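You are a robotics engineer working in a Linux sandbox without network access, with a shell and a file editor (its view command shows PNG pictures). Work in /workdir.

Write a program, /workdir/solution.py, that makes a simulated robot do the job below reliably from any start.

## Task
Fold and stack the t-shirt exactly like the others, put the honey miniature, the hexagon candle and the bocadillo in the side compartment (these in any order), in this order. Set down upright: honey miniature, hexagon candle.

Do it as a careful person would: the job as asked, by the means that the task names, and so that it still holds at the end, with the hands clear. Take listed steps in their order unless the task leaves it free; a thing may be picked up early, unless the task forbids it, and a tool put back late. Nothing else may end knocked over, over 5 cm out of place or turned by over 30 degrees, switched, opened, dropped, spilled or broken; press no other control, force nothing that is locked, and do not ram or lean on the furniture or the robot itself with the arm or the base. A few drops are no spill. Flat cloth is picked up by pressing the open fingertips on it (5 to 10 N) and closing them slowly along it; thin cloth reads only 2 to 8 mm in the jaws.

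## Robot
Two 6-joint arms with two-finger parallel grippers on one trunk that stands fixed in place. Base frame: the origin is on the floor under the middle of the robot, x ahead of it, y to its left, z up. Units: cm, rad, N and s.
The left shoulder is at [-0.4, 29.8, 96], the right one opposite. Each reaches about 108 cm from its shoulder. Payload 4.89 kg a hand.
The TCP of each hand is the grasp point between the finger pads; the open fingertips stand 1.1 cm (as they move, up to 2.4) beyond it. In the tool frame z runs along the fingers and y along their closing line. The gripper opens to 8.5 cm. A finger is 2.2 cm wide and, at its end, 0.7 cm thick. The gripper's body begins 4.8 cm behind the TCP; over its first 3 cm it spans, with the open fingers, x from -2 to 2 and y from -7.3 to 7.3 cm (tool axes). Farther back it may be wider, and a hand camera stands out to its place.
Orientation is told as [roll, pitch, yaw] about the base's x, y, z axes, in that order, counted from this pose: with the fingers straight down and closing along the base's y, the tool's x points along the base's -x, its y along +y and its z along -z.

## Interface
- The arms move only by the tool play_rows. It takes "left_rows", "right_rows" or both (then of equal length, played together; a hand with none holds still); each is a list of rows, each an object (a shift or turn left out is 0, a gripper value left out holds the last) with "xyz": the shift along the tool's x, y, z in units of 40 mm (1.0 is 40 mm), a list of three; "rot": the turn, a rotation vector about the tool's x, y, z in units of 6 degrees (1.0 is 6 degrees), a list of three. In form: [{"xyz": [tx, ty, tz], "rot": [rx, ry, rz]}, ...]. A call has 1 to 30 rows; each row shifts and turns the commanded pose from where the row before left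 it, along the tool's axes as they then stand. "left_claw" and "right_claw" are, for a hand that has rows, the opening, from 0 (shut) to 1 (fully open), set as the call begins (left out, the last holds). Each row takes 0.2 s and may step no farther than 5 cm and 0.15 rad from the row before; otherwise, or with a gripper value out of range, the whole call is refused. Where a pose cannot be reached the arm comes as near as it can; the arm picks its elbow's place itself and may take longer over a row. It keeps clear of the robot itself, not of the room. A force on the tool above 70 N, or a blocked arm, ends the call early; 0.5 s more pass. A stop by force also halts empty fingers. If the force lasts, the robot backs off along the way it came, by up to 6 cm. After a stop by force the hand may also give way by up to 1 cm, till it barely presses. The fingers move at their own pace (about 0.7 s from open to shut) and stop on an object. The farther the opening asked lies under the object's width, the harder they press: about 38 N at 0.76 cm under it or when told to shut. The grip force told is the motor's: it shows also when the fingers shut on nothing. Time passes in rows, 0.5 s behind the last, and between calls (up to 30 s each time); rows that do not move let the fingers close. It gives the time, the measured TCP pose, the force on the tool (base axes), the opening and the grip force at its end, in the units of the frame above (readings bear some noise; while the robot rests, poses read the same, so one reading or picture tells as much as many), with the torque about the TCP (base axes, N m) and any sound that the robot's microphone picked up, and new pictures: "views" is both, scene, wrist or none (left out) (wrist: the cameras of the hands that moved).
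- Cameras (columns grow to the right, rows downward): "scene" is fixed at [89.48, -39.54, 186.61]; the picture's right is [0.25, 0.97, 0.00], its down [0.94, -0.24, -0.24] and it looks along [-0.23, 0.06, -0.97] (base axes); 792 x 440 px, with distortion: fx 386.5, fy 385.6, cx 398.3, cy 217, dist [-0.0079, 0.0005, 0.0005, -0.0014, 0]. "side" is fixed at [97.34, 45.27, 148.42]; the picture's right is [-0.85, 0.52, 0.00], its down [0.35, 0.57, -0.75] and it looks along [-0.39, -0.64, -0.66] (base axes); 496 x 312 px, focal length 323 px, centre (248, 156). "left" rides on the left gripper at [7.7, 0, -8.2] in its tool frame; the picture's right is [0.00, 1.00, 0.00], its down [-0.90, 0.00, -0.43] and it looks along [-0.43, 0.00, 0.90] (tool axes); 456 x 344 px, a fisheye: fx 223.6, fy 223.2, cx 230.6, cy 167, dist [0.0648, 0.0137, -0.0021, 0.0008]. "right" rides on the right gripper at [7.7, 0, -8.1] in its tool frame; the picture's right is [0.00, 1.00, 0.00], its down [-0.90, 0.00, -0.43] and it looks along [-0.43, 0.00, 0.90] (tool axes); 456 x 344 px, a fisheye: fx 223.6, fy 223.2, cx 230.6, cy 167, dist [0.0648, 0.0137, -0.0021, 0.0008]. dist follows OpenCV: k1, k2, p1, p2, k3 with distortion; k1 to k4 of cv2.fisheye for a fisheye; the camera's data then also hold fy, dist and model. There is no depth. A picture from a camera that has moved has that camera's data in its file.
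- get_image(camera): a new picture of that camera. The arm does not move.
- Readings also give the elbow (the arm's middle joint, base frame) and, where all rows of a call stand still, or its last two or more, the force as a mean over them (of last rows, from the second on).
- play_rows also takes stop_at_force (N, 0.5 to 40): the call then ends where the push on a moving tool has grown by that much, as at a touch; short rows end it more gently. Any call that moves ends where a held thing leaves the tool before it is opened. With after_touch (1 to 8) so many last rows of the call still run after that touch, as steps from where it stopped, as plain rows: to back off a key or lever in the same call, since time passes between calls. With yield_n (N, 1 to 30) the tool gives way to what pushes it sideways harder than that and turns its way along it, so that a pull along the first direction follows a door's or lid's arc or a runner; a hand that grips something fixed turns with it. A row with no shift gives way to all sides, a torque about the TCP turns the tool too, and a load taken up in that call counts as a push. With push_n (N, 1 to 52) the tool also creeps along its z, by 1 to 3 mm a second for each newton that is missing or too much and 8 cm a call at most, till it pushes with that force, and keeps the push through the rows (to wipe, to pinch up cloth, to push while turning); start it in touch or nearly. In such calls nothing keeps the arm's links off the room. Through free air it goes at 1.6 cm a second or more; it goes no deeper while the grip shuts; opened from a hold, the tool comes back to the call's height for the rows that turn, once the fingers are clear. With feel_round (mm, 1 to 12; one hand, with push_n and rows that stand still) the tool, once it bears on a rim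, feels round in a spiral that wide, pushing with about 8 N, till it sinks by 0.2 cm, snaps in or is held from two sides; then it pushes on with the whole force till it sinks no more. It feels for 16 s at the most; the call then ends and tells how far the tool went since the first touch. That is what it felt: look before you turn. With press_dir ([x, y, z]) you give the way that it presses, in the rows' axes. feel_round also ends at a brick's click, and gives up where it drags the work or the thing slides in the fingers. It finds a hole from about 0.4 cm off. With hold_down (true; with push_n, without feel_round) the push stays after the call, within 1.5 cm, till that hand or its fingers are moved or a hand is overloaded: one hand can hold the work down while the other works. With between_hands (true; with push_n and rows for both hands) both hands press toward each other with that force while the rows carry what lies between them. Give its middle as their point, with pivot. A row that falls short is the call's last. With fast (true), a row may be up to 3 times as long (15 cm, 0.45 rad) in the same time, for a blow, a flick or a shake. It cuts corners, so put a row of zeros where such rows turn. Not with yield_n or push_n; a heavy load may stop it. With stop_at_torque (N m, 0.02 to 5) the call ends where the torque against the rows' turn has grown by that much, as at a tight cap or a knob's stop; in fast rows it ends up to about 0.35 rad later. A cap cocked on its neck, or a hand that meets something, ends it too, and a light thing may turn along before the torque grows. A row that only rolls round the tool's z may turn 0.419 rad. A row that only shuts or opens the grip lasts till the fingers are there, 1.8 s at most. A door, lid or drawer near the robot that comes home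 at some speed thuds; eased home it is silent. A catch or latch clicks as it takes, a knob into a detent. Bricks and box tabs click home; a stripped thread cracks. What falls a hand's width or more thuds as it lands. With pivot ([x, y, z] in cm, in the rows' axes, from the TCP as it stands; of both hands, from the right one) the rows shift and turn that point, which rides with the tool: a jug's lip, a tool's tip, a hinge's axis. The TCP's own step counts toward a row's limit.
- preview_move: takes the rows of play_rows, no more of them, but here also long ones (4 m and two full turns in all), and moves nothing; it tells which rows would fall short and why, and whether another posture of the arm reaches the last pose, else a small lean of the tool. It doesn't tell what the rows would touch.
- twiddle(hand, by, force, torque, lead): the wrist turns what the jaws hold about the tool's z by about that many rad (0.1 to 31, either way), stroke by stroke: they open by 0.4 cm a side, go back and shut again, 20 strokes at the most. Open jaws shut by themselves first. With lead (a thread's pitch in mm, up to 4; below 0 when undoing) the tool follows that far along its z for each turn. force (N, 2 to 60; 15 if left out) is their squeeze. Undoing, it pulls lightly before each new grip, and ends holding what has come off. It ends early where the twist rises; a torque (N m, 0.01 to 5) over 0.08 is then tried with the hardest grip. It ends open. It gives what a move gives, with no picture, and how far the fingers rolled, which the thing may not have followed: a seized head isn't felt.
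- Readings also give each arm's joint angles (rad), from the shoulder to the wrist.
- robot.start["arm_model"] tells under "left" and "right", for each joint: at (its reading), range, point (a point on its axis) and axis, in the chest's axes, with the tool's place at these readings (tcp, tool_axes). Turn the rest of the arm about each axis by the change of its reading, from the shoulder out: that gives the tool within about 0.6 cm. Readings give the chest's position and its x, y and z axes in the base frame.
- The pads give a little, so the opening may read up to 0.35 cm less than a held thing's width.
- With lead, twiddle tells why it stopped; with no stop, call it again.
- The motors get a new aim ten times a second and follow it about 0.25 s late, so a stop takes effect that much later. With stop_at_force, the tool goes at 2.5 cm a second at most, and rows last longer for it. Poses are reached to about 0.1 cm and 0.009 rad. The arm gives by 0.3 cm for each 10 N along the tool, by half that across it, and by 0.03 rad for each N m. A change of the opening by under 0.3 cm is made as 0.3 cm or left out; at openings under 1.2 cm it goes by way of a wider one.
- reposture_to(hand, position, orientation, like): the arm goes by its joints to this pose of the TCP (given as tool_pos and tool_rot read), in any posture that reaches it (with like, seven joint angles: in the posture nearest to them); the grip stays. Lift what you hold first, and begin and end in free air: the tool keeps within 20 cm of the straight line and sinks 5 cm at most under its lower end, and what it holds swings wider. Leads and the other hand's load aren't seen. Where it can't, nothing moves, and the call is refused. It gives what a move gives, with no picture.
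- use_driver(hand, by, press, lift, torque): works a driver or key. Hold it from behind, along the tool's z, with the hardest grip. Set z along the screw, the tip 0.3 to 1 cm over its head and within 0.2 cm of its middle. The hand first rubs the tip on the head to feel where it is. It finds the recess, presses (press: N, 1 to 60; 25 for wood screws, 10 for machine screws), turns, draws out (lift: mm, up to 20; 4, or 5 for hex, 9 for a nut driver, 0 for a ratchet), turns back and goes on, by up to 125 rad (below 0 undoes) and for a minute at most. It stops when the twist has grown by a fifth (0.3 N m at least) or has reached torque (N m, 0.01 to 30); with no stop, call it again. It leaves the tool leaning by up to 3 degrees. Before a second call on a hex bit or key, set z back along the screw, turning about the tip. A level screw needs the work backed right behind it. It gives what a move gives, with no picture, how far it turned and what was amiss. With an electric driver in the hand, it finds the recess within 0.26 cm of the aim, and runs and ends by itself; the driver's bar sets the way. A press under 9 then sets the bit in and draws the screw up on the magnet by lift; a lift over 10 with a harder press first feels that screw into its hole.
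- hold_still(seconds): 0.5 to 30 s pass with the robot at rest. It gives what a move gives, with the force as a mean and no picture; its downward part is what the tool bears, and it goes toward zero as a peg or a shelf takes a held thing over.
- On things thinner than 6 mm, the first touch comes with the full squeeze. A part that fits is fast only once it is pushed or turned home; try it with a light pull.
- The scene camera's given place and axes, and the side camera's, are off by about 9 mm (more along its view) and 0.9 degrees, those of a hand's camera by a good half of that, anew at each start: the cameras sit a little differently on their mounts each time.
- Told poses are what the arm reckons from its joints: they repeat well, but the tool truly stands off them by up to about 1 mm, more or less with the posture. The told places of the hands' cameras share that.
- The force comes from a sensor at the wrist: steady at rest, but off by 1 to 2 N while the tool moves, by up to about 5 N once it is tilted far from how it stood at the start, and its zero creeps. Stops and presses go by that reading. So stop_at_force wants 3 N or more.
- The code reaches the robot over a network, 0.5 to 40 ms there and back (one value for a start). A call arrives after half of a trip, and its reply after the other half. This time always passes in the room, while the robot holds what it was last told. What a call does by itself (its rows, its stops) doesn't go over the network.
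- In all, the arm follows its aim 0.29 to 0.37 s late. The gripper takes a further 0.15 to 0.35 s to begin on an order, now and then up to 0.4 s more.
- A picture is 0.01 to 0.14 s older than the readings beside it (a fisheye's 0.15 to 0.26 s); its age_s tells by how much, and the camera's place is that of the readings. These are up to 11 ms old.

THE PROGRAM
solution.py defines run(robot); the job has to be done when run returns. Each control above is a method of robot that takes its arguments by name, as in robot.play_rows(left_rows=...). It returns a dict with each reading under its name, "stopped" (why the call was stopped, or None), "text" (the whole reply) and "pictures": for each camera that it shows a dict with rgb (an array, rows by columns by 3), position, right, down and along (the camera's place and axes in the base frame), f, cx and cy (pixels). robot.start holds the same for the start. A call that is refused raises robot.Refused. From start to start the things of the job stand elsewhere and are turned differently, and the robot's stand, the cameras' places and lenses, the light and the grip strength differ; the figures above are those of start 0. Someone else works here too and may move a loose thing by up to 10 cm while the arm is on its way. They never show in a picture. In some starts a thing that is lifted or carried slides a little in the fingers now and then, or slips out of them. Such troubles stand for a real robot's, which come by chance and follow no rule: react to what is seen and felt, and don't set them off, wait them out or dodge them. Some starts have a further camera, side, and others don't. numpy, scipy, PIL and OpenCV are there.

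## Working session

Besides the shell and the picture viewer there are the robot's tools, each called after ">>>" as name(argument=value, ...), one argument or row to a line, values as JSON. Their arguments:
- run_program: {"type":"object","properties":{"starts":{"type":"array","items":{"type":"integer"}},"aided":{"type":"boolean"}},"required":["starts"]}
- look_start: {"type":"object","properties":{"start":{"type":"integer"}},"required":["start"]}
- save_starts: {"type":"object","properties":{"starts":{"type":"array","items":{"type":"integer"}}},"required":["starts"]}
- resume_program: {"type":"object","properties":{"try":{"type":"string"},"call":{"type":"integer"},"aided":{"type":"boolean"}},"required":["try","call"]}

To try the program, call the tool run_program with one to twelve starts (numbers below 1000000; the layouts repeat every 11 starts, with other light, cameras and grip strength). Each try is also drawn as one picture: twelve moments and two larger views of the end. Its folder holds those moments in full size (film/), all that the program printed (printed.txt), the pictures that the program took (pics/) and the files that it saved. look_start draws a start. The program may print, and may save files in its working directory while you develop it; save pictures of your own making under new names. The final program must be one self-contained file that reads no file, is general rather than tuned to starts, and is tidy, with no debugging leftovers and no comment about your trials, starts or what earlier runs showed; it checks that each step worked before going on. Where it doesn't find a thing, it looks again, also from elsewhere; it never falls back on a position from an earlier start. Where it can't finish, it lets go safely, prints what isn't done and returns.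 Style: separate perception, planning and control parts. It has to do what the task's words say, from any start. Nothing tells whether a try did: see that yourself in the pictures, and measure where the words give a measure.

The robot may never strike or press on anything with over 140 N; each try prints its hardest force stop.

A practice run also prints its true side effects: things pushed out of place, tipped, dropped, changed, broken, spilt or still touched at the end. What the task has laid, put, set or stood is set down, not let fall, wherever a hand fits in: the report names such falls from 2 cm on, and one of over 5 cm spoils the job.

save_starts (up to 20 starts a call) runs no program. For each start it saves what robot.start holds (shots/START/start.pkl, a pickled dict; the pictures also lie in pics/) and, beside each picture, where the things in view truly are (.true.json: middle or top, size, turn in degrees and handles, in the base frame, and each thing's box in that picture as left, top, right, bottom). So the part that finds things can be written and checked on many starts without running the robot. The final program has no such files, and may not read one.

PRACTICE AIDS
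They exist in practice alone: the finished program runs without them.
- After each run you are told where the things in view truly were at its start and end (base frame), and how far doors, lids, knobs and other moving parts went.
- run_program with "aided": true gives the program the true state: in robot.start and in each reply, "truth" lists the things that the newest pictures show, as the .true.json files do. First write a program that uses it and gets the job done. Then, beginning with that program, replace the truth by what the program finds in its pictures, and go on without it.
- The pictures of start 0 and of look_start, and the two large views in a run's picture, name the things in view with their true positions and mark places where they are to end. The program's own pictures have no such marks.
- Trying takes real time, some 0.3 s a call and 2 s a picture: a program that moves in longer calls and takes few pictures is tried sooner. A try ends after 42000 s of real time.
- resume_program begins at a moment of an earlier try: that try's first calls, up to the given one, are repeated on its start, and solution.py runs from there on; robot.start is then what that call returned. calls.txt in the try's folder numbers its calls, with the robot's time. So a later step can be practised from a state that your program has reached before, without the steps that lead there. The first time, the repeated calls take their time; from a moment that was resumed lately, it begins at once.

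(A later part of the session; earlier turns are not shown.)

```bash
cd /workdir/dev; cat src/60_planning.py src/70_control.py src/80_scene.py
```

```text
# ======================================================================================
# Planning
# ======================================================================================

def radial(hand, xy):
    """Heading from an arm's base to a place."""
    return azimuth(np.asarray(xy)[:2] - ARM_BASE[hand][:2])


def radius(hand, points):
    return np.linalg.norm(np.asarray(points)[..., :2] - ARM_BASE[hand][:2], axis=-1)


def natural_yaw(hand, xy, yaw, period=2 * np.pi):
    """Of the yaws that serve equally well, the one that twists the wrist least."""
    return radial(hand, xy) + wrap(yaw - radial(hand, xy), period)


def arm_state(hand, p):
    """The reach that an arm has to spare at a pose, and its wrist's roll."""
    position, axes = tcp_of(p)
    wrist = position - 24.2 * axes[:, 2] - ARM_BASE[hand]
    plane = azimuth(wrist) + SIDE[hand] * np.arcsin(13.3 / max(np.hypot(*wrist[:2]), 14))
    normal = np.r_[heading(plane + np.pi / 2), 0]
    out = unit(np.cross(axes[:, 2], normal))
    spare = 81.6 - np.linalg.norm(wrist - 10 * out + SIDE[hand] * 13.3 * normal)
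    return spare, np.arctan2(axes[:, 1] @ out, -axes[:, 0] @ out)


def within_reach(hand, p):
    """The same place of the fingertips, with as much more outward lean and as much less twist as the arm needs."""
    if arm_state(hand, p)[0] < 0.7:
        outward = np.r_[0, 0, 0, 0, heading(radial(hand, p))]
        low, high = 0.0, max(0.0, 1.15 + (p[2] - 96) / 100 - p[4:] @ outward[4:])
        for _ in range(9):
            middle = (low + high) / 2
            low, high = (low, middle) if arm_state(hand, p + outward * middle)[0] >= 0.7 else (middle, high)
        p = p + outward * high
    twist = p[3] - radial(hand, p)
    roll = wrap(arm_state(hand, p)[1] + twist) - twist
    return p + np.r_[0, 0, 0, roll - np.clip(roll, -2.95, 2.95), 0, 0]


def pinch_pose(hand, xy, z, yaw, width, lean=0.0, play=1.3):
    """Both open fingertips on a surface at height z, as near to the wished yaw and lean as the arm can."""
    options = [(turn, tilt) for turn in np.arange(-play, play + 0.01, 0.1) for tilt in np.arange(-0.6, 0.61, 0.1)]
    for turn, tilt in sorted(options, key=lambda o: o[0] ** 2 + 2 * (o[1] - lean) ** 2):
        lift = 1.1 * abs(np.sin(tilt)) - finger_retreat(width) * np.cos(tilt)
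        p = pose(xy, z + lift, natural_yaw(hand, xy, yaw + turn), tilt)
        spare, roll = arm_state(hand, p)
        if spare > 1 and abs(roll) < 2.8 and arm_state(hand, p + 4 * UP)[0] > 1:
            return p
    return None


def camera_pose(hand, xy, z, turn=0.0, back=0.0, side=0.0, lean=0.0):
    """Fingertips at height z with the camera `back` short of straight above a place; from afar it leans to see it."""
    yaw = radial(hand, xy) + turn
    tips = Frame(xy, yaw)((side, CAMERA_MOUNT[0] - back))
    outward, excess = heading(radial(hand, tips)), radius(hand, tips) - np.clip(radius(hand, tips), 36, 98)
    p = pose(tips - excess * outward, z, yaw, lean)
    p[4:] += outward * np.arctan2(max(excess, 0), z - TABLE_Z + 6)
    return p


def hang_pose(hand):
    xy = (68, SIDE[hand] * 20)
    return pose(xy, 155, -SIDE[hand] * 0.3, 1.25, radial(hand, xy))


def trajectory(aims, ways, pace):
    """For each hand that the ways name, its poses row by row. The hands pass each way together."""
    hands = [hand for hand in HANDS if any(hand in way for way in ways)]
    poses, times, last = {hand: [aims[hand]] for hand in hands}, [0.0], dict(aims)
    for way in ways:
        change = {hand: way.get(hand, last[hand]) - last[hand] for hand in hands}
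        parts = 1 + int(max(np.linalg.norm(c * [1, 1, 1, 10, 10, 10]) for c in change.values()) / 3)
        for share in np.arange(1, parts + 1) / parts:
            rows = 1e-6
            for hand in hands:
                poses[hand].append(within_reach(hand, last[hand] + change[hand] * share))
                step = poses[hand][-1] - poses[hand][-2]
                turn = abs(step[3]) + np.linalg.norm(step[4:])
                rows = max(rows, (np.linalg.norm(step[:3]) + TIP * np.linalg.norm(step[4:])) / pace.step, turn / pace.turn)
            times.append(times[-1] + rows)
        last.update(way)
    ticks = np.linspace(0, times[-1], int(np.ceil(times[-1])) + 1)
    window = np.ones(int(np.ceil(pace.smooth)))
    window[[0, -1]] -= (len(window) - pace.smooth) / 2

    def rounded(values):
        padded = np.pad(np.interp(ticks, times, values), len(window) - 1, "edge")
        return np.convolve(padded, window / window.sum(), "valid")[1:]

    return {hand: np.apply_along_axis(rounded, 0, np.array(poses[hand])) for hand in hands}


def rows_along(start, poses):
    """The rows of play_rows that lead from a pose through others."""
    rows, (position, axes) = [], tcp_of(start)
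    for next_position, next_axes in map(tcp_of, poses):
        rows.append({"xyz": (axes.T @ (next_position - position) / 4).tolist(),
                     "rot": (Rotation.from_matrix(axes.T @ next_axes).as_rotvec() / np.radians(6)).tolist()})
        position, axes = next_position, next_axes
    return rows


def crowding(*margins):
    """A cost that grows steeply as any margin runs out; margins are summed over their last axis."""
    return sum(np.exp(-np.clip(margin, -30, 30) / 1.5).sum(-1) for margin in margins)


def placements(xs, ys, headings):
    return np.stack(np.meshgrid(xs, ys, np.radians(headings) - np.pi / 2), -1).reshape(-1, 3)


def seen_from(trials, points):
    """Points of the room in the axes of each of the placements."""
    offsets = np.asarray(points)[None] - trials[:, None, :2]
    cos, sin = np.cos(trials[:, 2:]), np.sin(trials[:, 2:])
    return np.stack([cos * offsets[..., 0] + sin * offsets[..., 1], cos * offsets[..., 1] - sin * offsets[..., 0]], -1)


class LaySites:
    """Places to lay the shirt out: its shoulders on bare table and within reach, its sweep clear of the gifts."""

    COLLAR = np.array([0.0, 41.0])
    SHOULDERS = np.array([(-SHOULDER_X, 39.5), (SHOULDER_X, 39.5)]) - COLLAR
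    NECK = np.array([(-7, 42), (0, 43), (7, 42)]) - COLLAR
    BODY = np.array([(15, 2), (24, 32), (-24, 32), (0, 14), (-15, 25)]) - COLLAR
    SWEEP = np.array([(15, 2), (26, 33), (17.4, 42.7), (7.4, 47.2), (-3, 46.8), (-15, 40), (-25, 32)]) - COLLAR

    def __init__(self, table, gifts):
        trials = placements(np.arange(25, 105.0), np.arange(-80, 60.0), np.arange(172, 261, 4))
        cost = 0.3 * (trials[:, 2] - np.radians(135)) ** 2
        for hand, shoulder, farthest in (("right", self.SHOULDERS[0], 104), ("left", self.SHOULDERS[1], 108)):
            hold = DIAGONAL[hand] - self.COLLAR
            begin = hold + (LAY_RUN + 1) * heading(np.pi / 2 - HANG_SKEW)
            radii = radius(hand, placed(np.array([shoulder, hold, begin]), trials))
            cost += crowding((100, farthest, 110) - radii, radii[:, 2:] - 30)
        trials, cost = trials[cost < 10], cost[cost < 10]
        for points, margin in ((self.SHOULDERS, 3), (self.NECK, 0), (self.BODY, -5)):
            cost += crowding(-outside(table, placed(points, trials)) - margin)
        if len(gifts):
            cost += crowding(outside(self.SWEEP, seen_from(trials, gifts)) - 4.2)
        best = np.argsort(cost)[:20000]
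        self.trials, self.cost = trials[best], cost[best]
        self.bare = placed(np.vstack([self.SHOULDERS, self.NECK]), self.trials)

    def beside(self, hamper):
        """The shirt's frame at the best site beside the hamper, and that site's cost."""
        cost = self.cost + crowding(outside(hamper_outline(hamper), self.bare) - (3.5, 3.5, 0, 0, 0))
        x, y, turn = self.trials[cost.argmin()]
        return Frame((x, y), turn + np.pi / 2).moved(*-self.COLLAR), float(cost.min())


def pile_margin(hampers):
    """Reach to spare for folding on the pile, for each placement of the hamper."""
    left, right = np.moveaxis(placed(np.array([(-17.2, -8.6), (5.3, 4.0)]), hampers), 1, 0)
    return np.c_[104 - radius("left", left), 88 - radius("right", right)]


def as_placement(frame):
    return np.r_[frame.origin, frame.angle - np.pi / 2]


def hamper_route(start, goal, gifts):
    """Frames through which to slide the hamper so that it keeps clear of the gifts."""
    a, b = as_placement(start), as_placement(goal)
    b[2] = a[2] + wrap(b[2] - a[2])
    box, shares = rectangle(*np.array(HAMPER_SIZE) / 2), np.linspace(0, 1, 12)[:, None]

    def path(via):
        return np.vstack([a + (via - a) * shares, via + (b - via) * shares[1:]])

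    def cost(via):
        length = distance(a, via) + distance(via, b) + 10 * (abs(via[2] - a[2]) + abs(b[2] - via[2]))
        return length / 20 + (crowding(outside(box, seen_from(path(via), gifts)) - 6).max() if len(gifts) else 0)

    detours = np.stack(np.meshgrid(np.arange(-15, 16, 3), np.arange(-15, 16, 3), (-0.3, 0, 0.3)), -1).reshape(-1, 3)
    return [Frame(p[:2], p[2] + np.pi / 2) for p in path(min((a + b) / 2 + detours, key=cost))]


def working_place(hamper, table, gifts, sites):
    """Where the hamper has to stand for both hands to fold on its pile; None if it may stay."""
    if pile_margin(as_placement(hamper)[None]).min() > -2:
        return None
    trials = placements(np.arange(45, 100, 2.0), np.arange(-30, 40, 2.0), np.arange(195, 236, 5))
    cost = crowding(pile_margin(trials), -outside(table, trials[:, None, :2]) - 11)
    cost += np.linalg.norm(trials[:, :2] - hamper.origin, axis=1) / 200 + np.abs(wrap(trials[:, 2] - as_placement(hamper)[2]))
    if len(gifts):
        cost += crowding(outside(rectangle(*np.array(HAMPER_SIZE) / 2), seen_from(trials, gifts)) - 5.5)
    options = [(cost[i], Frame(trials[i, :2], trials[i, 2] + np.pi / 2)) for i in np.argsort(cost)[:150]]
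    return min(options, key=lambda option: option[0] + sites.beside(option[1])[1])[1]


def protruding_grip(footprint):
    """The point of a heap's outline that stands out most from the outline to either side."""
    offsets, angles = footprint.outline - footprint.middle, np.radians(np.arange(0, 360, 5))
    ahead, left, right = ((offsets @ heading(angles + turn)).max(0) for turn in (0, 0.87, -0.87))
    outward = heading(angles[(2 * ahead - left - right).argmax()])
    return Grip(footprint.outline[(offsets @ outward).argmax()] - 1.2 * outward, -outward, False)


def sleeve_grip(footprint):
    """A dropped shirt's sleeves end at opposite ends of the heap; the one across from its point lays it face up."""
    outward = heading(azimuth(protruding_grip(footprint).inward) - 0.4)
    tip = footprint.outline[(footprint.outline @ outward).argmax()]
    return Grip(Frame(tip, azimuth(outward))((0.4, -1.1)), -outward, True)


def catch_pose(hand, cloth, bite):
    """Level fingers round the lowest corner of the hanging shirt, from the side where least other cloth gets between."""
    tip = lowest_point(cloth)
    low = cloth[cloth[:, 2] < tip[2] + bite + 1.6]
    natural = 1.1 * radial(hand, tip)

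    def cost(turn):
        across, ahead = Frame(tip, natural + turn).local(low).T
        foreign = (np.hypot(across, ahead) > 2.5) & (np.abs(across) < 5) & (ahead < 3.2)
        return 0.05 * foreign.sum() + abs(turn + SIDE[hand] * 0.4)

    yaw = natural + min(np.arange(-0.6, 0.51, 0.1) * SIDE[hand], key=cost)
    return pose(tip[:2] + 2.2 * heading(yaw), tip[2] + bite, yaw, np.pi / 2)


def shoulder_pinches(shirt, hamper, width):
    """For each hand, how far from the middle it pinches the shoulder line and its pose there; None if one can't."""
    pinches = {}
    for hand in HANDS:
        for x in SHOULDER_X + np.array([0, -0.5, 0.5, -1, 1, -1.5, 1.5, -2, -2.5, -3]):
            place = shirt((SIDE[hand] * x, top_edge(x) - 1.7 + width / 2))
            if outside(hamper_outline(hamper), place - shirt.y * width / 2) > 2.8 and radius(hand, place) < 103:
                p = pinch_pose(hand, place, TABLE_Z - 0.05, azimuth(-SIDE[hand] * shirt.x), width, 0.1)
                if p is not None:
                    pinches[hand] = x, p + np.r_[0, 0, 0.05 * width, 0, -0.1 * shirt.y]
                    break
    return pinches if len(pinches) == 2 else None


def gift_yaw(hand, gift, neighbours, wished):
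    """The yaw at which to take a gift: square to its sides, the fingers clear of its neighbours."""
    def cost(yaw):
        fingers = Frame(gift.place, yaw)([(-4, 0), (4, 0)])
        gaps = [np.linalg.norm(fingers - neighbour, axis=1) - 4 for neighbour in neighbours]
        return crowding(*gaps) + 0.1 * abs(yaw - wished)

    yaws = gift.angle + np.arange(0, np.pi - 0.01, gift.kind.symmetry or np.pi / 12)
    return min((natural_yaw(hand, gift.place, yaw, np.pi) for yaw in yaws), key=cost)


def low_route(start, goal, neighbours, pile):
    """A point through which to carry a gift just above the hamper's rim, past the pile and other gifts; and the cost."""
    vias = (start + goal) / 2 + np.stack(np.meshgrid(np.arange(-30, 31, 1.5), np.arange(-30, 31, 1.5)), -1).reshape(-1, 1, 2)
    shares = np.linspace(0.1, 1, 10)[:, None]
    paths = np.hstack([start + (vias - start) * shares, goal + (vias - goal) * shares])
    gaps = [outside(pile(rectangle(*PILE_HALF)), paths) - 6] + [np.linalg.norm(paths - n, axis=-1) - 6 for n in neighbours]
    cost = (np.linalg.norm(vias - start, axis=-1) + np.linalg.norm(vias - goal, axis=-1))[:, 0]
    cost += 8 * crowding(np.min(gaps, -1).T)
    return vias[cost.argmin(), 0], float(cost.min())


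# ======================================================================================
# Control
# ======================================================================================

class Arms:
    """Moves of the two hands, and what they feel. A way is a dict of poses by hand."""

    def __init__(self, robot):
        self.robot = robot
        self.reading = robot.start
        self.aim = {hand: np.zeros(6) for hand in HANDS}
        self._take_stock(HANDS)

    def _take_stock(self, hands):
        for hand in hands:
            self.aim[hand] = pose_of(np.array(self.reading[hand + "_tool_pos"]), self.reading[hand + "_tool_rot"],
                                     self.aim[hand][3])

    def width(self, hand):
        return self.reading[hand + "_width"]

    def force(self, hand):
        return np.array(self.reading[hand + "_force"])

    def holds_cloth(self, hand):
        return 0.04 < self.width(hand) < THICKEST_CLOTH

    def span(self):
        return float(np.linalg.norm(self.aim["left"][:3] - self.aim["right"][:3]))

    def _play(self, rows, jaws, **options):
        """One call of rows; False if it ended early."""
        for hand in rows:
            options[hand + "_rows"] = rows[hand]
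            if jaws is not None:
                options[hand + "_claw"] = float(np.clip(jaws / OPEN, 0, 1))
        self.reading = self.robot.play_rows(**options)
        complete = not (self.reading["stopped"] or "short by" in self.reading["text"] or "would meet" in self.reading["text"])
        if not complete:
            self._take_stock(rows)
        return complete

    def attempt(self, *ways, pace=PLAIN, jaws=None, rest=0, **options):
        """Go through the ways, then keep still for `rest` rows; False if the move ended early."""
        paths = {hand: np.pad(path, ((0, rest), (0, 0)), "edge") for hand, path in trajectory(self.aim, ways, pace).items()}
        if pace.step > 5 or pace.turn > 0.15:
            options["fast"] = True
        for first in range(0, len(next(iter(paths.values()))), 30):
            rows = {hand: rows_along(self.aim[hand], path[first:first + 30]) for hand, path in paths.items()}
            self.aim.update({hand: path[first:first + 30][-1] for hand, path in paths.items()})
            if not self._play(rows, jaws, **options):
                return False
        return True

    def go(self, *ways, **options):
        """Go through the ways; it is a setback if the hands end far from the last of them."""
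        if not self.attempt(*ways, **options):
            if any(np.linalg.norm(self.aim[hand][:3] - p[:3]) > 3 for hand, p in ways[-1].items()):
                raise Setback(self.reading["stopped"] or "an arm fell short of its aim")

    def move(self, hand, *poses, **options):
        self.go(*({hand: p} for p in poses), **options)

    def travel(self, way, rest=0):
        """Bring empty hands to a way, first up and clear of what stands on the table."""
        risen = {hand: self.aim[hand] + UP * max(0, min(p[2], TABLE_Z + 17) - self.aim[hand][2]) for hand, p in way.items()}
        self.attempt(risen, way, pace=BRISK, jaws=OPEN, rest=rest)

    def set_jaws(self, hands, width):
        self._play({hand: [{}] for hand in hands}, width)

    def let_go(self, hands, width, back, up):
        """Open just enough, draw the fingers out along themselves, and rise."""
        self.set_jaws(hands, width)
        drawn = {hand: self.aim[hand] - np.r_[tool_axes(self.aim[hand])[:, 2] * back, 0, 0, 0] for hand in hands}
        self.attempt(drawn, {hand: p + UP * up for hand, p in drawn.items()}, pace=Pace(6, 0.14, 1))

    def touch_down(self, hand, depth, force=3):
        """Sink until something bears the hand; False if nothing does."""
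        return not self.attempt({hand: self.aim[hand] - UP * depth}, pace=FEELING, stop_at_force=force)

    def _press(self, way, force):
        free = {hand: self.force(hand)[2] for hand in way}
        self.go(way)
        for _ in range(5):
            lacking = {hand: force - (self.force(hand)[2] - free[hand]) for hand in way}
            if max(lacking.values()) < 1:
                break
            self.go({hand: self.aim[hand] - UP * np.clip((lacking[hand] + 2) * 0.05, 0, 0.3) for hand in way})

    def pinch(self, way, width, force, farther, wanted=None):
        """Press open fingertips on cloth and shut them, one hand after the other so that neither drags what lies beneath.

        A hand that gets less than wanted tries again farther in.
        """
        hands, wanted = list(way), wanted or dict.fromkeys(way, FIRM_CLOTH)
        self.go({hand: p + UP * 12 for hand, p in way.items()}, {hand: p + UP * 2 for hand, p in way.items()},
                pace=BRISK, jaws=width)
        for tries_left in (2, 1, 0):
            self._press(way, force)
            for hand in way:
                self.set_jaws([hand], 0)
            way = {hand: p + shift(farther[hand]) for hand, p in way.items() if self.width(hand) < wanted[hand]}
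            if not way or not tries_left:
                break
            self.set_jaws(way, 1.5)
            self.go({hand: self.aim[hand] + UP * 2.5 for hand in way})
            self.go({hand: p + UP * 2 for hand, p in way.items()}, jaws=width, rest=3)
        if not all(self.holds_cloth(hand) for hand in hands):
            self.let_go(hands, 2.5, 0, 10)
            raise Setback("a pinch did not get the cloth alone")

    def carry(self, *ways, **options):
        """Go through the ways with cloth in every hand that moves."""
        self.go(*ways, **options)
        if not all(self.holds_cloth(hand) for hand in ways[-1]):
            raise Setback("the cloth slipped out")

    def stretch(self, most, step, tension):
        """Draw the hands apart until the cloth between them is taut."""
        apart = np.r_[unit(self.aim["left"][:3] - self.aim["right"][:3]), 0, 0, 0]
        slack = self.force("right") - self.force("left")
        for _ in range(round(most / step)):
            self.carry({hand: self.aim[hand] + apart * SIDE[hand] * step / 2 for hand in HANDS})
            if (self.force("right") - self.force("left") - slack) @ apart[:3] / 2 > tension:
                break

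    def grasp(self, hand, width):
        """Close on a rigid thing of about this width, firmly but not hard; False if there is none."""
        for squeeze in (0.45, 0.8, 1.15):
            self.set_jaws([hand], width - squeeze)
            if self.reading[hand + "_grip_force"] > 12:
                return True
        return False


# ======================================================================================
# The job
# ======================================================================================

class Scene:
    """What the robot knows of the table, and the looks by which it learns it."""

    OVERLOOKS = ((44, 42, 0.2), (55, 20, -0.3), (35, 70, -0.4))
    # height, turn, back, side and lean of the views that calibrate a hand's camera
    CALIBRATION = ((95, -0.6, 30, 0, 0.7), (98, -2.7, 8, 0, 0), (112, -1.5, 14, 10, 0), (92, 0, 6, 10, 0),
                   (100, 1.5, 10, -8, 0), (112, 2.7, 14, 0, 0), (95, 0.6, 30, 0, 0.7), (112, 0, 16, 0, 0))

    def __init__(self, robot, arms):
        self.robot, self.arms = robot, arms
        self.errors = {}
        self.table = self.hamper = self.hamper_home = self.pile_z = self.pile_in_hamper = None
        self.gifts = []
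        self.board = []             # places on the board that the gifts stand on

    @property
    def pile(self):
        return self.hamper.moved(*self.pile_in_hamper)

    @property
    def gift_places(self):
        return [spot.place for spot in self.gifts]

    def camera(self, name):
        return Camera(self.robot.get_image(camera=name)["pictures"][name], self.errors.get(name))

    def look(self, hand, xy, z, turn=0.0, back=0.0, side=0.0, lean=0.0):
        """A picture of a place from above. The other hand, if it is empty and near, makes room."""
        way, other = {hand: camera_pose(hand, xy, z, turn, back, side, lean)}, OTHER[hand]
        if distance(self.arms.aim[other], xy) < 44 and not self.arms.holds_cloth(other):
            aside = xy[:2] + 45 * unit(ARM_BASE[other][:2] + (30, SIDE[other] * 20) - xy[:2])
            way[other] = pose(aside, 106, radial(other, xy), 0.3)
        self.arms.travel(way, rest=3)
        return self.camera(hand)

    def park(self, *hands):
        self.arms.travel({hand: pose((35, SIDE[hand] * 62), 112, 0) for hand in hands})

    def overlooks(self):
        """Pictures of the whole table from one vantage after another."""
        cameras = []
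        for x, y, inward in self.OVERLOOKS:
            self.arms.travel({hand: pose((x, SIDE[hand] * y), 128, -SIDE[hand] * inward) for hand in HANDS}, rest=3)
            cameras += [self.camera(name) for name in self.robot.start["pictures"]]
            yield cameras

    def survey(self):
        """Find the pile, the hamper, the table and the gifts, and calibrate the hands' cameras on the way."""
        for cameras in self.overlooks():
            rough = spot_pile(cameras)
            close = rough is not None and self._measure_pile(rough)
            self.table = find_table(cameras + close, rough) if close else None
            if self.table is not None:
                self.hamper_home = self.hamper
                self.gifts = spot_gifts(close, self.table, self.pile)
                self.find_gifts(self.nearest_hand(self.gift_places or [rough]), len(GIFT_KINDS))
                self.board = self.gift_places
                return True
        raise Setback("no pile of folded shirts in sight")

    def _measure_pile(self, rough):
        """Look at the pile's logo from all round with either hand; gives the pictures, or none if it is no pile."""
        logo, spread, cameras = np.r_[rough, TABLE_Z + 4.2], (5, 5, 0.25), []
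        for hand in sorted(HANDS, key=lambda hand: radius(hand, rough)):
            self.park(OTHER[hand])
            pictures = [self.look(hand, logo, *view).picture for view in self.CALIBRATION]
            fit = calibrate(pictures, logo, spread)
            if fit is not None:
                (self.errors[hand], logo), spread = fit, 0.1
                cameras = [Camera(picture, fit[0]) for picture in pictures] + cameras
        if not cameras:
            return []
        pile, misfit = fit_pile(cameras[-1], logo)
        self.hamper, _ = fit_hamper(cameras[-1], [pile.moved(4.7), pile.moved(-4.7, 0, np.pi)])
        self.pile_in_hamper = (*self.hamper.local(pile.origin), wrap(pile.angle - self.hamper.angle))
        self.pile_z = logo[2] + LOGO_DEPTH
        return cameras if misfit < 1 else []

    @staticmethod
    def nearest_hand(places):
        return min(HANDS, key=lambda hand: radius(hand, places).max())

    def follow_hamper(self, camera, own_doing=False):
        """Take the hamper's place from a picture that plainly shows it elsewhere. Where someone else put it, it belongs."""
        _, believed = fit_hamper(camera, [self.hamper], 0.5, 0.02)
        if believed < 0.05:
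            hamper, contrast = fit_hamper(camera, [self.hamper], 11, 0.4)
            if contrast > max(0.05, 1.4 * believed):
                if self.hamper is self.hamper_home and not own_doing:
                    self.hamper_home = hamper
                self.hamper = hamper

    def find_gifts(self, hand, count, packed=()):
        """Look for so many loose gifts: where they were last seen, then all round the hamper."""
        areas = [np.mean(self.gift_places, 0)] if self.gifts else []
        areas += list(self.hamper([(0, 26), (24, 14), (-24, 14), (26, -14), (-26, -14), (0, -26)]))
        cameras = []
        for area in areas:
            if outside(self.table, area) < 5 and radius(hand, area) < 105:
                cameras += [self.look(hand, area, 106, 0, back, side) for back, side in ((11, 0), (3, -8), (3, 8))]
                self.gifts = [spot for spot in spot_gifts(cameras, self.table, self.pile)
                              if all(distance(spot.place, place) > 3 for place in packed)]
                if len(self.gifts) >= count:
                    break

    def find_shirt(self):
        """The footprint of the loose shirt, seen from the near side and from above its far end."""
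        for cameras in self.overlooks():
            rough = spot_loose_cloth(cameras, self.table, self.pile)
            if rough is not None:
                views = [self.look("right", rough, 108, back=16)]
                beyond = rough + 8 * heading(radial("right", rough))
                views += [self.look("right", beyond, 95, -2.75, 8, 0, -0.45)]
                footprint = cloth_footprint(views, rough, self.pile)
                if footprint is not None:
                    return footprint
        raise Setback("no loose shirt in sight")


class HamperMover:
    """Slides the hamper by its end wall to where both hands can work in it, and back home."""

    HAND = "left"
    WALL = (HAMPER_SIZE[0] / 2 - 0.4, 3.5)      # between two of the gifts' places

    def __init__(self, arms, scene):
        self.arms, self.scene = arms, scene

    def is_at(self, goal, tolerance):
        hamper = self.scene.hamper
        return distance(hamper.origin, goal.origin) < tolerance and abs(wrap(hamper.angle - goal.angle)) < tolerance / 20

    def bring(self, goal, tolerance):
        for _ in range(4):
            if self.is_at(goal, tolerance):
                return
            self._slide(hamper_route(self.scene.hamper, goal, self.scene.board + self.scene.gift_places))
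            camera = self.scene.look(self.HAND, goal.origin, 112, back=16)
            self.scene.hamper, _ = fit_hamper(camera, [goal], 11, 0.5)
        if not self.is_at(goal, tolerance):
            raise Setback("the hamper would not slide")

    def bring_home(self):
        self.bring(self.scene.hamper_home, 3.5)
        return True

    def _slide(self, route):
        hand, arms = self.HAND, self.arms
        yaw = natural_yaw(hand, route[0](self.WALL), route[0].angle, np.pi)
        for lean in np.arange(0, 0.61, 0.05):
            poses = [pose(frame(self.WALL), RIM_Z - 1.8, yaw + frame.angle - route[0].angle, lean) for frame in route]
            if all(arm_state(hand, p)[0] > 1.5 for p in poses):
                break
        if not arms.holds_cloth(OTHER[hand]):
            self.scene.park(OTHER[hand])
        arms.travel({hand: poses[0] + UP * 14})
        arms.move(hand, poses[0] + UP * 9, jaws=2.8, rest=3)
        arms.move(hand, poses[0] + UP * 3)
        if not arms.touch_down(hand, 3, 6):
            arms.set_jaws([hand], 0)
            if arms.width(hand) > 0.3:
                arms.attempt(*({hand: p} for p in poses[1:]), pace=SLIDING)
        arms.let_go([hand], 2.4, 0, 12)
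```

```bash
cd /workdir/dev; cat src/85_shirt.py src/90_gifts.py
```

```text
class ShirtFolder:
    """From a heap to a folded shirt on the pile. After a setback it begins again from what it then holds or sees."""

    ROUNDS = 4
    MIDDLE_X = -6.7         # pile frame: where the middle of the doubled shirt is laid,
    HEM_Y = 7.3             # and its hem
    SIDE_LINE = 10.2        # from the shirt's middle to the line along which it is lifted again
    LINE_Y = {"right": 4.0, "left": -8.6}

    def __init__(self, arms, scene, mover):
        self.arms, self.scene, self.mover = arms, scene, mover
        self.sites = LaySites(scene.table, scene.gift_places)
        self.working_place = working_place(scene.hamper, scene.table, scene.gift_places, self.sites)
        self.next_grip = None       # where to take the shirt up again, if that is known
        self.true_ends = set()      # the hands that hold their own end of the diagonal
        self.untouched = True
        self.on_pile = False

    def fold(self):
        """True once the shirt lies neatly on the pile."""
        for _ in range(self.ROUNDS):
            try:
                holder = self.take_up()
                if self.working_place is not None:
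                    self.mover.bring(self.working_place, 2.5)
                self.take_diagonal(holder)
                self.lay_double(*self.take_shoulders(self.lay_out()))
                self.fold_sides()
                if self.is_neat():
                    return True
            except Setback as setback:
                print("Setback with the shirt:", setback)
        return False

    def take_up(self):
        """Let the shirt hang from one hand, and tell which."""
        arms = self.arms
        holder = next((hand for hand in ("right", "left") if arms.holds_cloth(hand)), None)
        if holder is None:
            holder = "right"
            self._pinch_loose_shirt()
        self.next_grip, self.on_pile = None, False
        self.true_ends &= {holder}
        if arms.width(OTHER[holder]) < 2:
            arms.let_go([OTHER[holder]], 4, 8, 4)
        top, waiting = hang_pose(holder), self._side_view(OTHER[holder], hang_pose(holder), 0, 40)
        if distance(arms.aim[OTHER[holder]], waiting) > 1:
            arms.travel({OTHER[holder]: waiting + UP * 6})
        arms.carry({holder: arms.aim[holder] + UP * np.clip(135 - arms.aim[holder][2], 0, 20)},
                   {holder: top - UP * 15}, {holder: top}, pace=SWAYLESS)
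        return holder

    def _pinch_loose_shirt(self):
        arms, scene = self.arms, self.scene
        grips = [self.next_grip] if self.next_grip is not None else []
        if not grips:
            footprint = scene.find_shirt()
            grips = [sleeve_grip(footprint)] * self.untouched + [protruding_grip(footprint)]
            grips += [Grip(footprint.middle, grips[-1].inward, False)]
        self.next_grip, self.untouched = None, False
        for grip in grips:
            p = pinch_pose("right", grip.place, TABLE_Z - 0.1, natural_yaw("right", grip.place, azimuth(grip.inward), np.pi), 4)
            if p is not None:
                break
        else:
            raise Setback("the shirt lies out of reach")
        if outside(hamper_outline(scene.hamper), grip.place) < 3:
            arms.travel({"right": p + UP * 18})
            arms.move("right", p + UP * 9, jaws=4)
            arms.touch_down("right", 9, 4)
            p = arms.aim["right"]
        arms.pinch({"right": p}, 4, 3, {"right": 0.7 * grip.inward})
        self.true_ends = {"right"} if grip.on_sleeve else set()

    @staticmethod
    def _side_view(hand, top, turn, away):
        yaw = 1.1 * radial(hand, top) + SIDE[hand] * turn
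        return pose(top[:2] + (2, 0) - away * heading(yaw), 106, yaw, 1.05)

    def take_diagonal(self, holder):
        """The lowest point of a shirt that hangs from a sleeve is the far hem corner, and the other way round."""
        self._catch_lowest(OTHER[holder])
        if holder not in self.true_ends:
            holder = OTHER[holder]
            self._change_heights(holder)
            self._catch_lowest(OTHER[holder])
        self.true_ends = set(HANDS)

    def _catch_lowest(self, hand):
        arms, top = self.arms, self.arms.aim[OTHER[hand]]
        for bite in (1.4, 1.9, 2.5):
            cameras = []
            for turn in (0.55, 0.15, -0.25, -0.65):
                arms.move(hand, self._side_view(hand, top, turn, 20), pace=BRISK, jaws=OPEN, rest=2)
                cameras.append(self.scene.camera(hand))
            cloth = hanging_cloth(cameras, top)
            if cloth is None:
                continue
            p = catch_pose(hand, cloth, bite)
            back = -shift(heading(p[3]))
            arms.move(hand, p + 9 * back - 4.5 * UP, p - 4 * UP, p, pace=Pace(5, 0.3, 2))
            arms.set_jaws([hand], 0)
            if arms.width(hand) >= FIRM_CLOTH:
                return
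            arms.set_jaws([hand], OPEN)
            arms.move(hand, p - 4 * UP, p + 14 * back - 4 * UP)
        raise Setback("the lowest corner was not caught")

    def _swing(self, middle, across, slopes, leans):
        """Ways that turn the slack line between the hands about its middle, which travels to a new place."""
        start = (self.arms.aim["left"][:3] + self.arms.aim["right"][:3]) / 2
        ways = []
        for share, slope, lean in zip(np.linspace(0, 1, len(slopes) + 1)[1:], slopes, leans):
            half = 22.5 * np.r_[across * np.cos(slope), np.sin(slope)]
            ways.append({hand: self._hold(hand, start + (middle - start) * share + SIDE[hand] * half, lean) for hand in HANDS})
        return ways

    @staticmethod
    def _hold(hand, point, lean):
        return pose(point, point[2], radial(hand, point) - SIDE[hand] * 0.5, lean)

    def _change_heights(self, rising):
        """The low hand rises and the high one sinks and lets go."""
        top, across = hang_pose(rising), np.array([0.0, 1.0])
        middle = top[:3] - 22.5 * np.r_[SIDE[rising] * across * np.cos(0.9), np.sin(0.9)]
        ways = self._swing(middle, across, SIDE[rising] * np.array([-0.9, -0.3, 0.3, 0.9]), [1.2] * 4)
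        ways[-1][rising] = top
        self.arms.carry(*ways, pace=SWAYLESS)
        self.arms.let_go([OTHER[rising]], OPEN, 10, 0)
        self.arms.move(OTHER[rising], self._side_view(OTHER[rising], top, 0.55, 28), pace=BRISK, rest=8)

    def lay_out(self):
        """Stretch the diagonal and drag the shirt flat, collar first; gives its frame as it then lies."""
        arms, scene = self.arms, self.scene
        site, _ = self.sites.beside(scene.hamper)
        ends = {hand: site(DIAGONAL[hand]) for hand in HANDS}
        track = Frame((ends["left"] + ends["right"]) / 2, site.angle - HANG_SKEW)
        high = np.sign(arms.aim["left"][2] - arms.aim["right"][2])
        arms.carry(*self._swing(np.r_[track((0, LAY_RUN)), 111], track.x, (0.87 * high, 0.35 * high, 0.087), (1.04, 0.97, 0.9)),
                   pace=SWAYLESS)
        arms.stretch(9, 1.5, 1.3)
        half = arms.span() / 2 - 0.4

        def way(run, height, lean):
            poses = {}
            for hand in HANDS:
                lowest = 6.5 if outside(hamper_outline(scene.hamper), ends[hand]) < 7 else 3
                place = track((SIDE[hand] * half, run + track.local(ends[hand])[1] * (height < 8)))
                poses[hand] = self._hold(hand, np.r_[place, TABLE_Z + max(height + SIDE[hand] * 2.15, lowest)], lean)
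            return poses

        arms.go(way(LAY_RUN, 27, 0.75), way(LAY_RUN - 7, 19, 0.7), way(4, 8.1, 0.6), way(0, 3, 0.55), pace=LOWERING)
        arms.let_go(HANDS, 4, 5, 6)
        self.true_ends = set()
        for back, side in ((16, 0), (6, -8)):
            camera = scene.look("right", site((0, 36)), 112, 0, back, side)
            scene.follow_hamper(camera)
            shirt, misfit, face_up = fit_collar(camera, site, scene.pile)
            if misfit < GOOD_COLLAR and face_up:
                self.next_grip = Grip(shirt((-SHOULDER_X - 3, top_edge(SHOULDER_X + 3) - 1.5)), -shirt.y, False)
                return shirt
        if misfit < GOOD_COLLAR:
            self.next_grip = Grip(shirt((SHOULDER_X, top_edge(SHOULDER_X) - 1.5)), -shirt.y, False)
            raise Setback("it lies face down")
        self.next_grip = Grip(ends["right"] + track.x, track.x, False)
        raise Setback("its shoulders do not lie flat")

    def take_shoulders(self, shirt):
        """Pinch both shoulders and lift; gives where each hand holds the shirt, and its yaw against the shirt's."""
        arms, width = self.arms, 3.0
        pinches = shoulder_pinches(shirt, self.scene.hamper, width)
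        if pinches is None:
            raise Setback("its shoulders are out of reach")
        arms.pinch({hand: p for hand, (_, p) in pinches.items()}, width, 4, dict.fromkeys(HANDS, -0.4 * shirt.y))
        self.next_grip = None
        arms.carry(*({hand: arms.aim[hand] + shift(-10 * shirt.y, z) for hand in HANDS} for z in (24, 42)), pace=SWAYLESS)
        return ({hand: np.array([SIDE[hand] * x, top_edge(x) - 0.9]) for hand, (x, _) in pinches.items()},
                {hand: wrap(p[3] - azimuth(-SIDE[hand] * shirt.x)) for hand, (_, p) in pinches.items()})

    def lay_double(self, holds, twists):
        """Lay the lower half on the pile, hem first, and bring the shoulders back over it, so the chest is on top."""
        arms, pile, top = self.arms, self.scene.pile, self.scene.pile_z
        middle, length = (holds["left"] + holds["right"]) / 2
        half = holds["left"][0] - middle

        def way(y, z, lean=0.0):
            poses = {}
            for hand in HANDS:
                longer, inward = holds[hand][1] - length, -SIDE[hand] * pile.x
                place = pile((self.MIDDLE_X + middle + SIDE[hand] * half, y + longer * (z < 6)))
                poses[hand] = np.r_[place, top + z + longer * (z >= 6),
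                                    natural_yaw(hand, place, azimuth(inward) + 0.7 * twists[hand]),
                                    inward * (0.25 + max(0, z - 15) / 100) - pile.y * lean]
            return poses

        arms.carry(way(self.HEM_Y - 2.5, length + 8), way(self.HEM_Y + 5, length + 4.5), pace=SWAYLESS)
        arms.stretch(3, 1.0, 0.9)
        half = arms.span() / 2 - 0.2
        crease = (self.HEM_Y - 30.3) / 2
        upright, end = length - (self.HEM_Y - crease) - 0.8, 11.3 - (NECK_Y - length)
        arms.carry(way(self.HEM_Y + 5, length + 0.5), way(self.HEM_Y - 17, length - 9.2), way(crease - 1.2, upright), pace=LOWERING)
        arms.go(way(crease + 0.5 * upright, 0.68 * upright, 0.45), way(end - 2, 4, 0.9), way(end, 1.6, 0.9), pace=LAYING)
        arms.let_go(HANDS, 2.5, 3.4, 10)
        self.next_grip = Grip(pile((self.MIDDLE_X - 1, 8.5)), -pile.y, False)

    def fold_sides(self):
        """Lift the doubled shirt along one side line, then lay it from the far sleeve on, so both sides fold under."""
        arms, scene, width = self.arms, self.scene, 5.5
        for back, side in ((16, 0), (6, 8)):
            camera = scene.look("right", scene.pile((self.MIDDLE_X, 0)), 112, 0, back, side)
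            scene.follow_hamper(camera)
            logo = logo_point(camera, scene.pile((self.MIDDLE_X, 0)), scene.pile_z + 0.6)
            if logo is not None:
                break
        else:
            raise Setback("the chest print does not show on the doubled shirt")
        pile, top = scene.pile, scene.pile_z
        middle = pile.local(logo) - LOGO_AT
        pinches = {hand: pinch_pose(hand, pile(middle + (self.SIDE_LINE, self.LINE_Y[hand])), top + 0.2,
                                    pile.angle + np.pi * (hand == "right"), width, 0.4, 0.3) for hand in HANDS}
        if any(p is None for p in pinches.values()):
            raise Setback("the side line is out of reach")
        arms.pinch(pinches, width, 7, {hand: 0.7 * SIDE[hand] * pile.y for hand in HANDS}, {"right": 0.46, "left": 0.28})
        self.next_grip = None
        ys = {hand: pile.local(arms.aim[hand])[1] - middle[1] + 0.7 for hand in HANDS}

        def way(x, z, lean=0.0):
            return {hand: np.r_[pile((x, ys[hand])), top + z, p[3], p[4:] * (1 - lean / 2) - pile.x * lean]
                    for hand, p in pinches.items()}

        hanging, across = 35.65 - width / 2, 21.25 - width / 2
        arms.carry(way(middle[0] + self.SIDE_LINE - 3, 12), way(6, hanging + 1.5), way(9, hanging + 1.5), pace=Pace(4.5, 0.14, 4))
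        slack = arms.span()
        arms.stretch(2.4, 0.8, 1.0)
        ys = {hand: y - SIDE[hand] * (arms.span() - slack - 0.3) / 2 for hand, y in ys.items()}
        end = self.SIDE_LINE - 0.97 * width / 2 - 0.3
        arms.carry(way(9, hanging - 1), way(-PILE_HALF[0] - 3, across, 0.2), pace=LOWERING)
        arms.go(way(0.48 * across - PILE_HALF[0], 0.7 * across, 0.6), way(end - 2, 4.6, 1.0), way(end, 2.0, 1.0), pace=LAYING)
        arms.let_go(HANDS, 2.2, 4.5, 10)
        self.next_grip, self.on_pile = Grip(pile((-5, 9.5)), -pile.y, False), True
        self._pat()

    def _pat(self):
        """Press the creases down at the four corners."""
        pile = self.scene.pile
        for x in (7.3, -7.0):
            pats = {hand: pinch_pose(hand, pile((x, y)), self.scene.pile_z + 0.7, pile.angle + np.pi * (hand == "right"), 0, 0.4, 0.3)
                    for hand, y in (("right", 6.0), ("left", -8.5))}
            pats = {hand: p for hand, p in pats.items() if p is not None}
            if pats:
                above = {hand: p + UP * 7 for hand, p in pats.items()}
                self.arms.go(above, pace=BRISK, jaws=3)
                self.arms.attempt(pats, pace=LOWERING)
                self.arms.go(above)

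    def is_neat(self):
        scene = self.scene
        overhang, offset = judge_fold(scene.look("right", scene.pile.origin, 112, back=14), scene.pile, scene.pile_z)
        return overhang < 2.3 and offset < 2.3

    def put_down(self):
        """Lower whatever cloth the hands still hold onto the free part of the table."""
        arms = self.arms
        holders = [hand for hand in HANDS if arms.holds_cloth(hand)]
        if holders:
            holder, site = holders[-1], self.sites.beside(self.scene.hamper)[0]
            if len(holders) > 1:
                arms.let_go(holders[:1], 4, 8, 4)
                self.scene.park(holders[0])
            place = site((-4 * SIDE[OTHER[holder]], 30))
            arms.attempt({holder: arms.aim[holder] + UP * max(0, 130 - arms.aim[holder][2])},
                         *({holder: pose(place, z, radial(holder, place), 0.6)} for z in (130, TABLE_Z + 6)), pace=SWAYLESS)
            arms.let_go([holder], 4, 0, 15)


class GiftPacker:
    """Carries the gifts into the side compartment, upright and no higher than its rim demands."""

    TRIES = 9
    SLOT_PITCH = 8.3

    def __init__(self, arms, scene):
        self.arms, self.scene = arms, scene
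        self.packed = []

    def missing(self):
        names = [gift.kind.name for gift in self.packed]
        return [kind.name for kind in GIFT_KINDS if kind.name not in names] if len(names) < len(GIFT_KINDS) else []

    def slots(self):
        return self.scene.hamper([(COMPARTMENT_X, y) for y in (-self.SLOT_PITCH, 0, self.SLOT_PITCH)])

    def pack(self):
        scene = self.scene
        hand = scene.nearest_hand(scene.gift_places + list(self.slots()))
        scene.park(OTHER[hand])
        unsure = True
        for _ in range(self.TRIES):
            taken = [gift.place for gift in self.packed]
            if unsure or not scene.gifts:
                scene.follow_hamper(scene.look(hand, scene.hamper.origin, 112, back=14))
                scene.find_gifts(hand, len(GIFT_KINDS) - len(taken), taken)
            if not scene.gifts:
                return
            try:
                self._pack_one(hand, taken)
                unsure = False
            except Setback as setback:
                print("Setback with a gift:", setback)
                self.arms.let_go([hand], min(self.arms.width(hand) + 1.5, OPEN), 0, 12)
                unsure = True
            if not self.missing():
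                return

    def _pack_one(self, hand, taken):
        arms, scene = self.arms, self.scene
        free = [slot for slot in self.slots() if all(distance(slot, place) > 5.5 for place in taken)]
        if not free:
            raise Setback("no room in the compartment")
        slot = max(free, key=lambda slot: distance(slot, np.mean(scene.gift_places, 0)))

        def neighbours(spot):
            return taken + [other.place for other in scene.gifts if other is not spot]

        spot = min(scene.gifts, key=lambda spot: low_route(spot.place, slot, neighbours(spot), scene.pile)[1])
        gift = self._inspect(hand, spot.sign, spot.place)
        if gift is None:
            raise Setback("it does not stand upright where it was seen")
        if not self._in_compartment(gift):
            self._carry(hand, gift, slot, neighbours(spot))
            gift = self._inspect(hand, spot.sign, slot)
            if gift is None or not self._in_compartment(gift):
                raise Setback("it does not stand in the compartment")
        scene.gifts = [other for other in scene.gifts if other is not spot]
        self.packed.append(gift)

    def _in_compartment(self, gift):
        x, y = self.scene.hamper.local(gift.place)
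        return abs(x - COMPARTMENT_X) < 3 and abs(y) < HAMPER_SIZE[1] / 2 - 2.2

    def _inspect(self, hand, sign, place):
        for back, side in ((3, 0), (0, 4), (1, -4)):
            gift = fit_gift(self.scene.look(hand, place, 93, 0, back, side), sign, place, BOARD_Z)
            if gift is not None:
                return gift
        return None

    def _carry(self, hand, gift, slot, neighbours):
        arms, scene, width = self.arms, self.scene, gift.kind.width
        over_foot = max(0.4, gift.kind.height - 3.4) - finger_retreat(width)
        final_yaw = natural_yaw(hand, slot, scene.hamper.angle, np.pi)
        yaw = gift_yaw(hand, gift, neighbours, final_yaw)
        grip = pose(gift.place, BOARD_Z + over_foot, yaw)
        arms.move(hand, grip + UP * 11, grip + UP * 6, pace=BRISK, jaws=width + 2.5)
        arms.move(hand, grip, pace=LOWERING)
        if not arms.grasp(hand, width):
            raise Setback("the jaws closed on nothing")
        via, _ = low_route(gift.place, slot, neighbours, scene.pile)
        z = RIM_Z + 1.1 + over_foot
        arms.move(hand, pose(gift.place, z, yaw), pose(via, z, final_yaw), pose(slot, z, final_yaw),
                  pose(slot, HAMPER_FLOOR_Z + 1.4 + over_foot, final_yaw), pace=CARRYING)
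        if arms.reading[hand + "_grip_force"] < 5:
            raise Setback("it slipped out")
        arms.touch_down(hand, 2.4)
        arms.let_go([hand], arms.width(hand) + 1.5, 0, 12)


def run(robot):
    def worked(step):
        try:
            return step()
        except (Setback, robot.Refused) as trouble:
            print("Stopped:", trouble)
            return False

    arms = Arms(robot)
    scene = Scene(robot, arms)
    mover, packer = HamperMover(arms, scene), GiftPacker(arms, scene)
    folded, at_home = False, True
    if worked(scene.survey):
        folder = ShirtFolder(arms, scene, mover)
        folded = worked(folder.fold)
        worked(folder.put_down)
        if folder.on_pile:
            worked(packer.pack)
        at_home = worked(mover.bring_home)
    worked(lambda: scene.park(*HANDS))
    undone = ["fold the t-shirt neatly onto its pile"] * (not folded) + ["bring the hamper back to its place"] * (not at_home)
    undone += [f"put the {name} in the side compartment" for name in packer.missing()]
    print("Not done: " + "; ".join(undone) if undone else "Done.")
```

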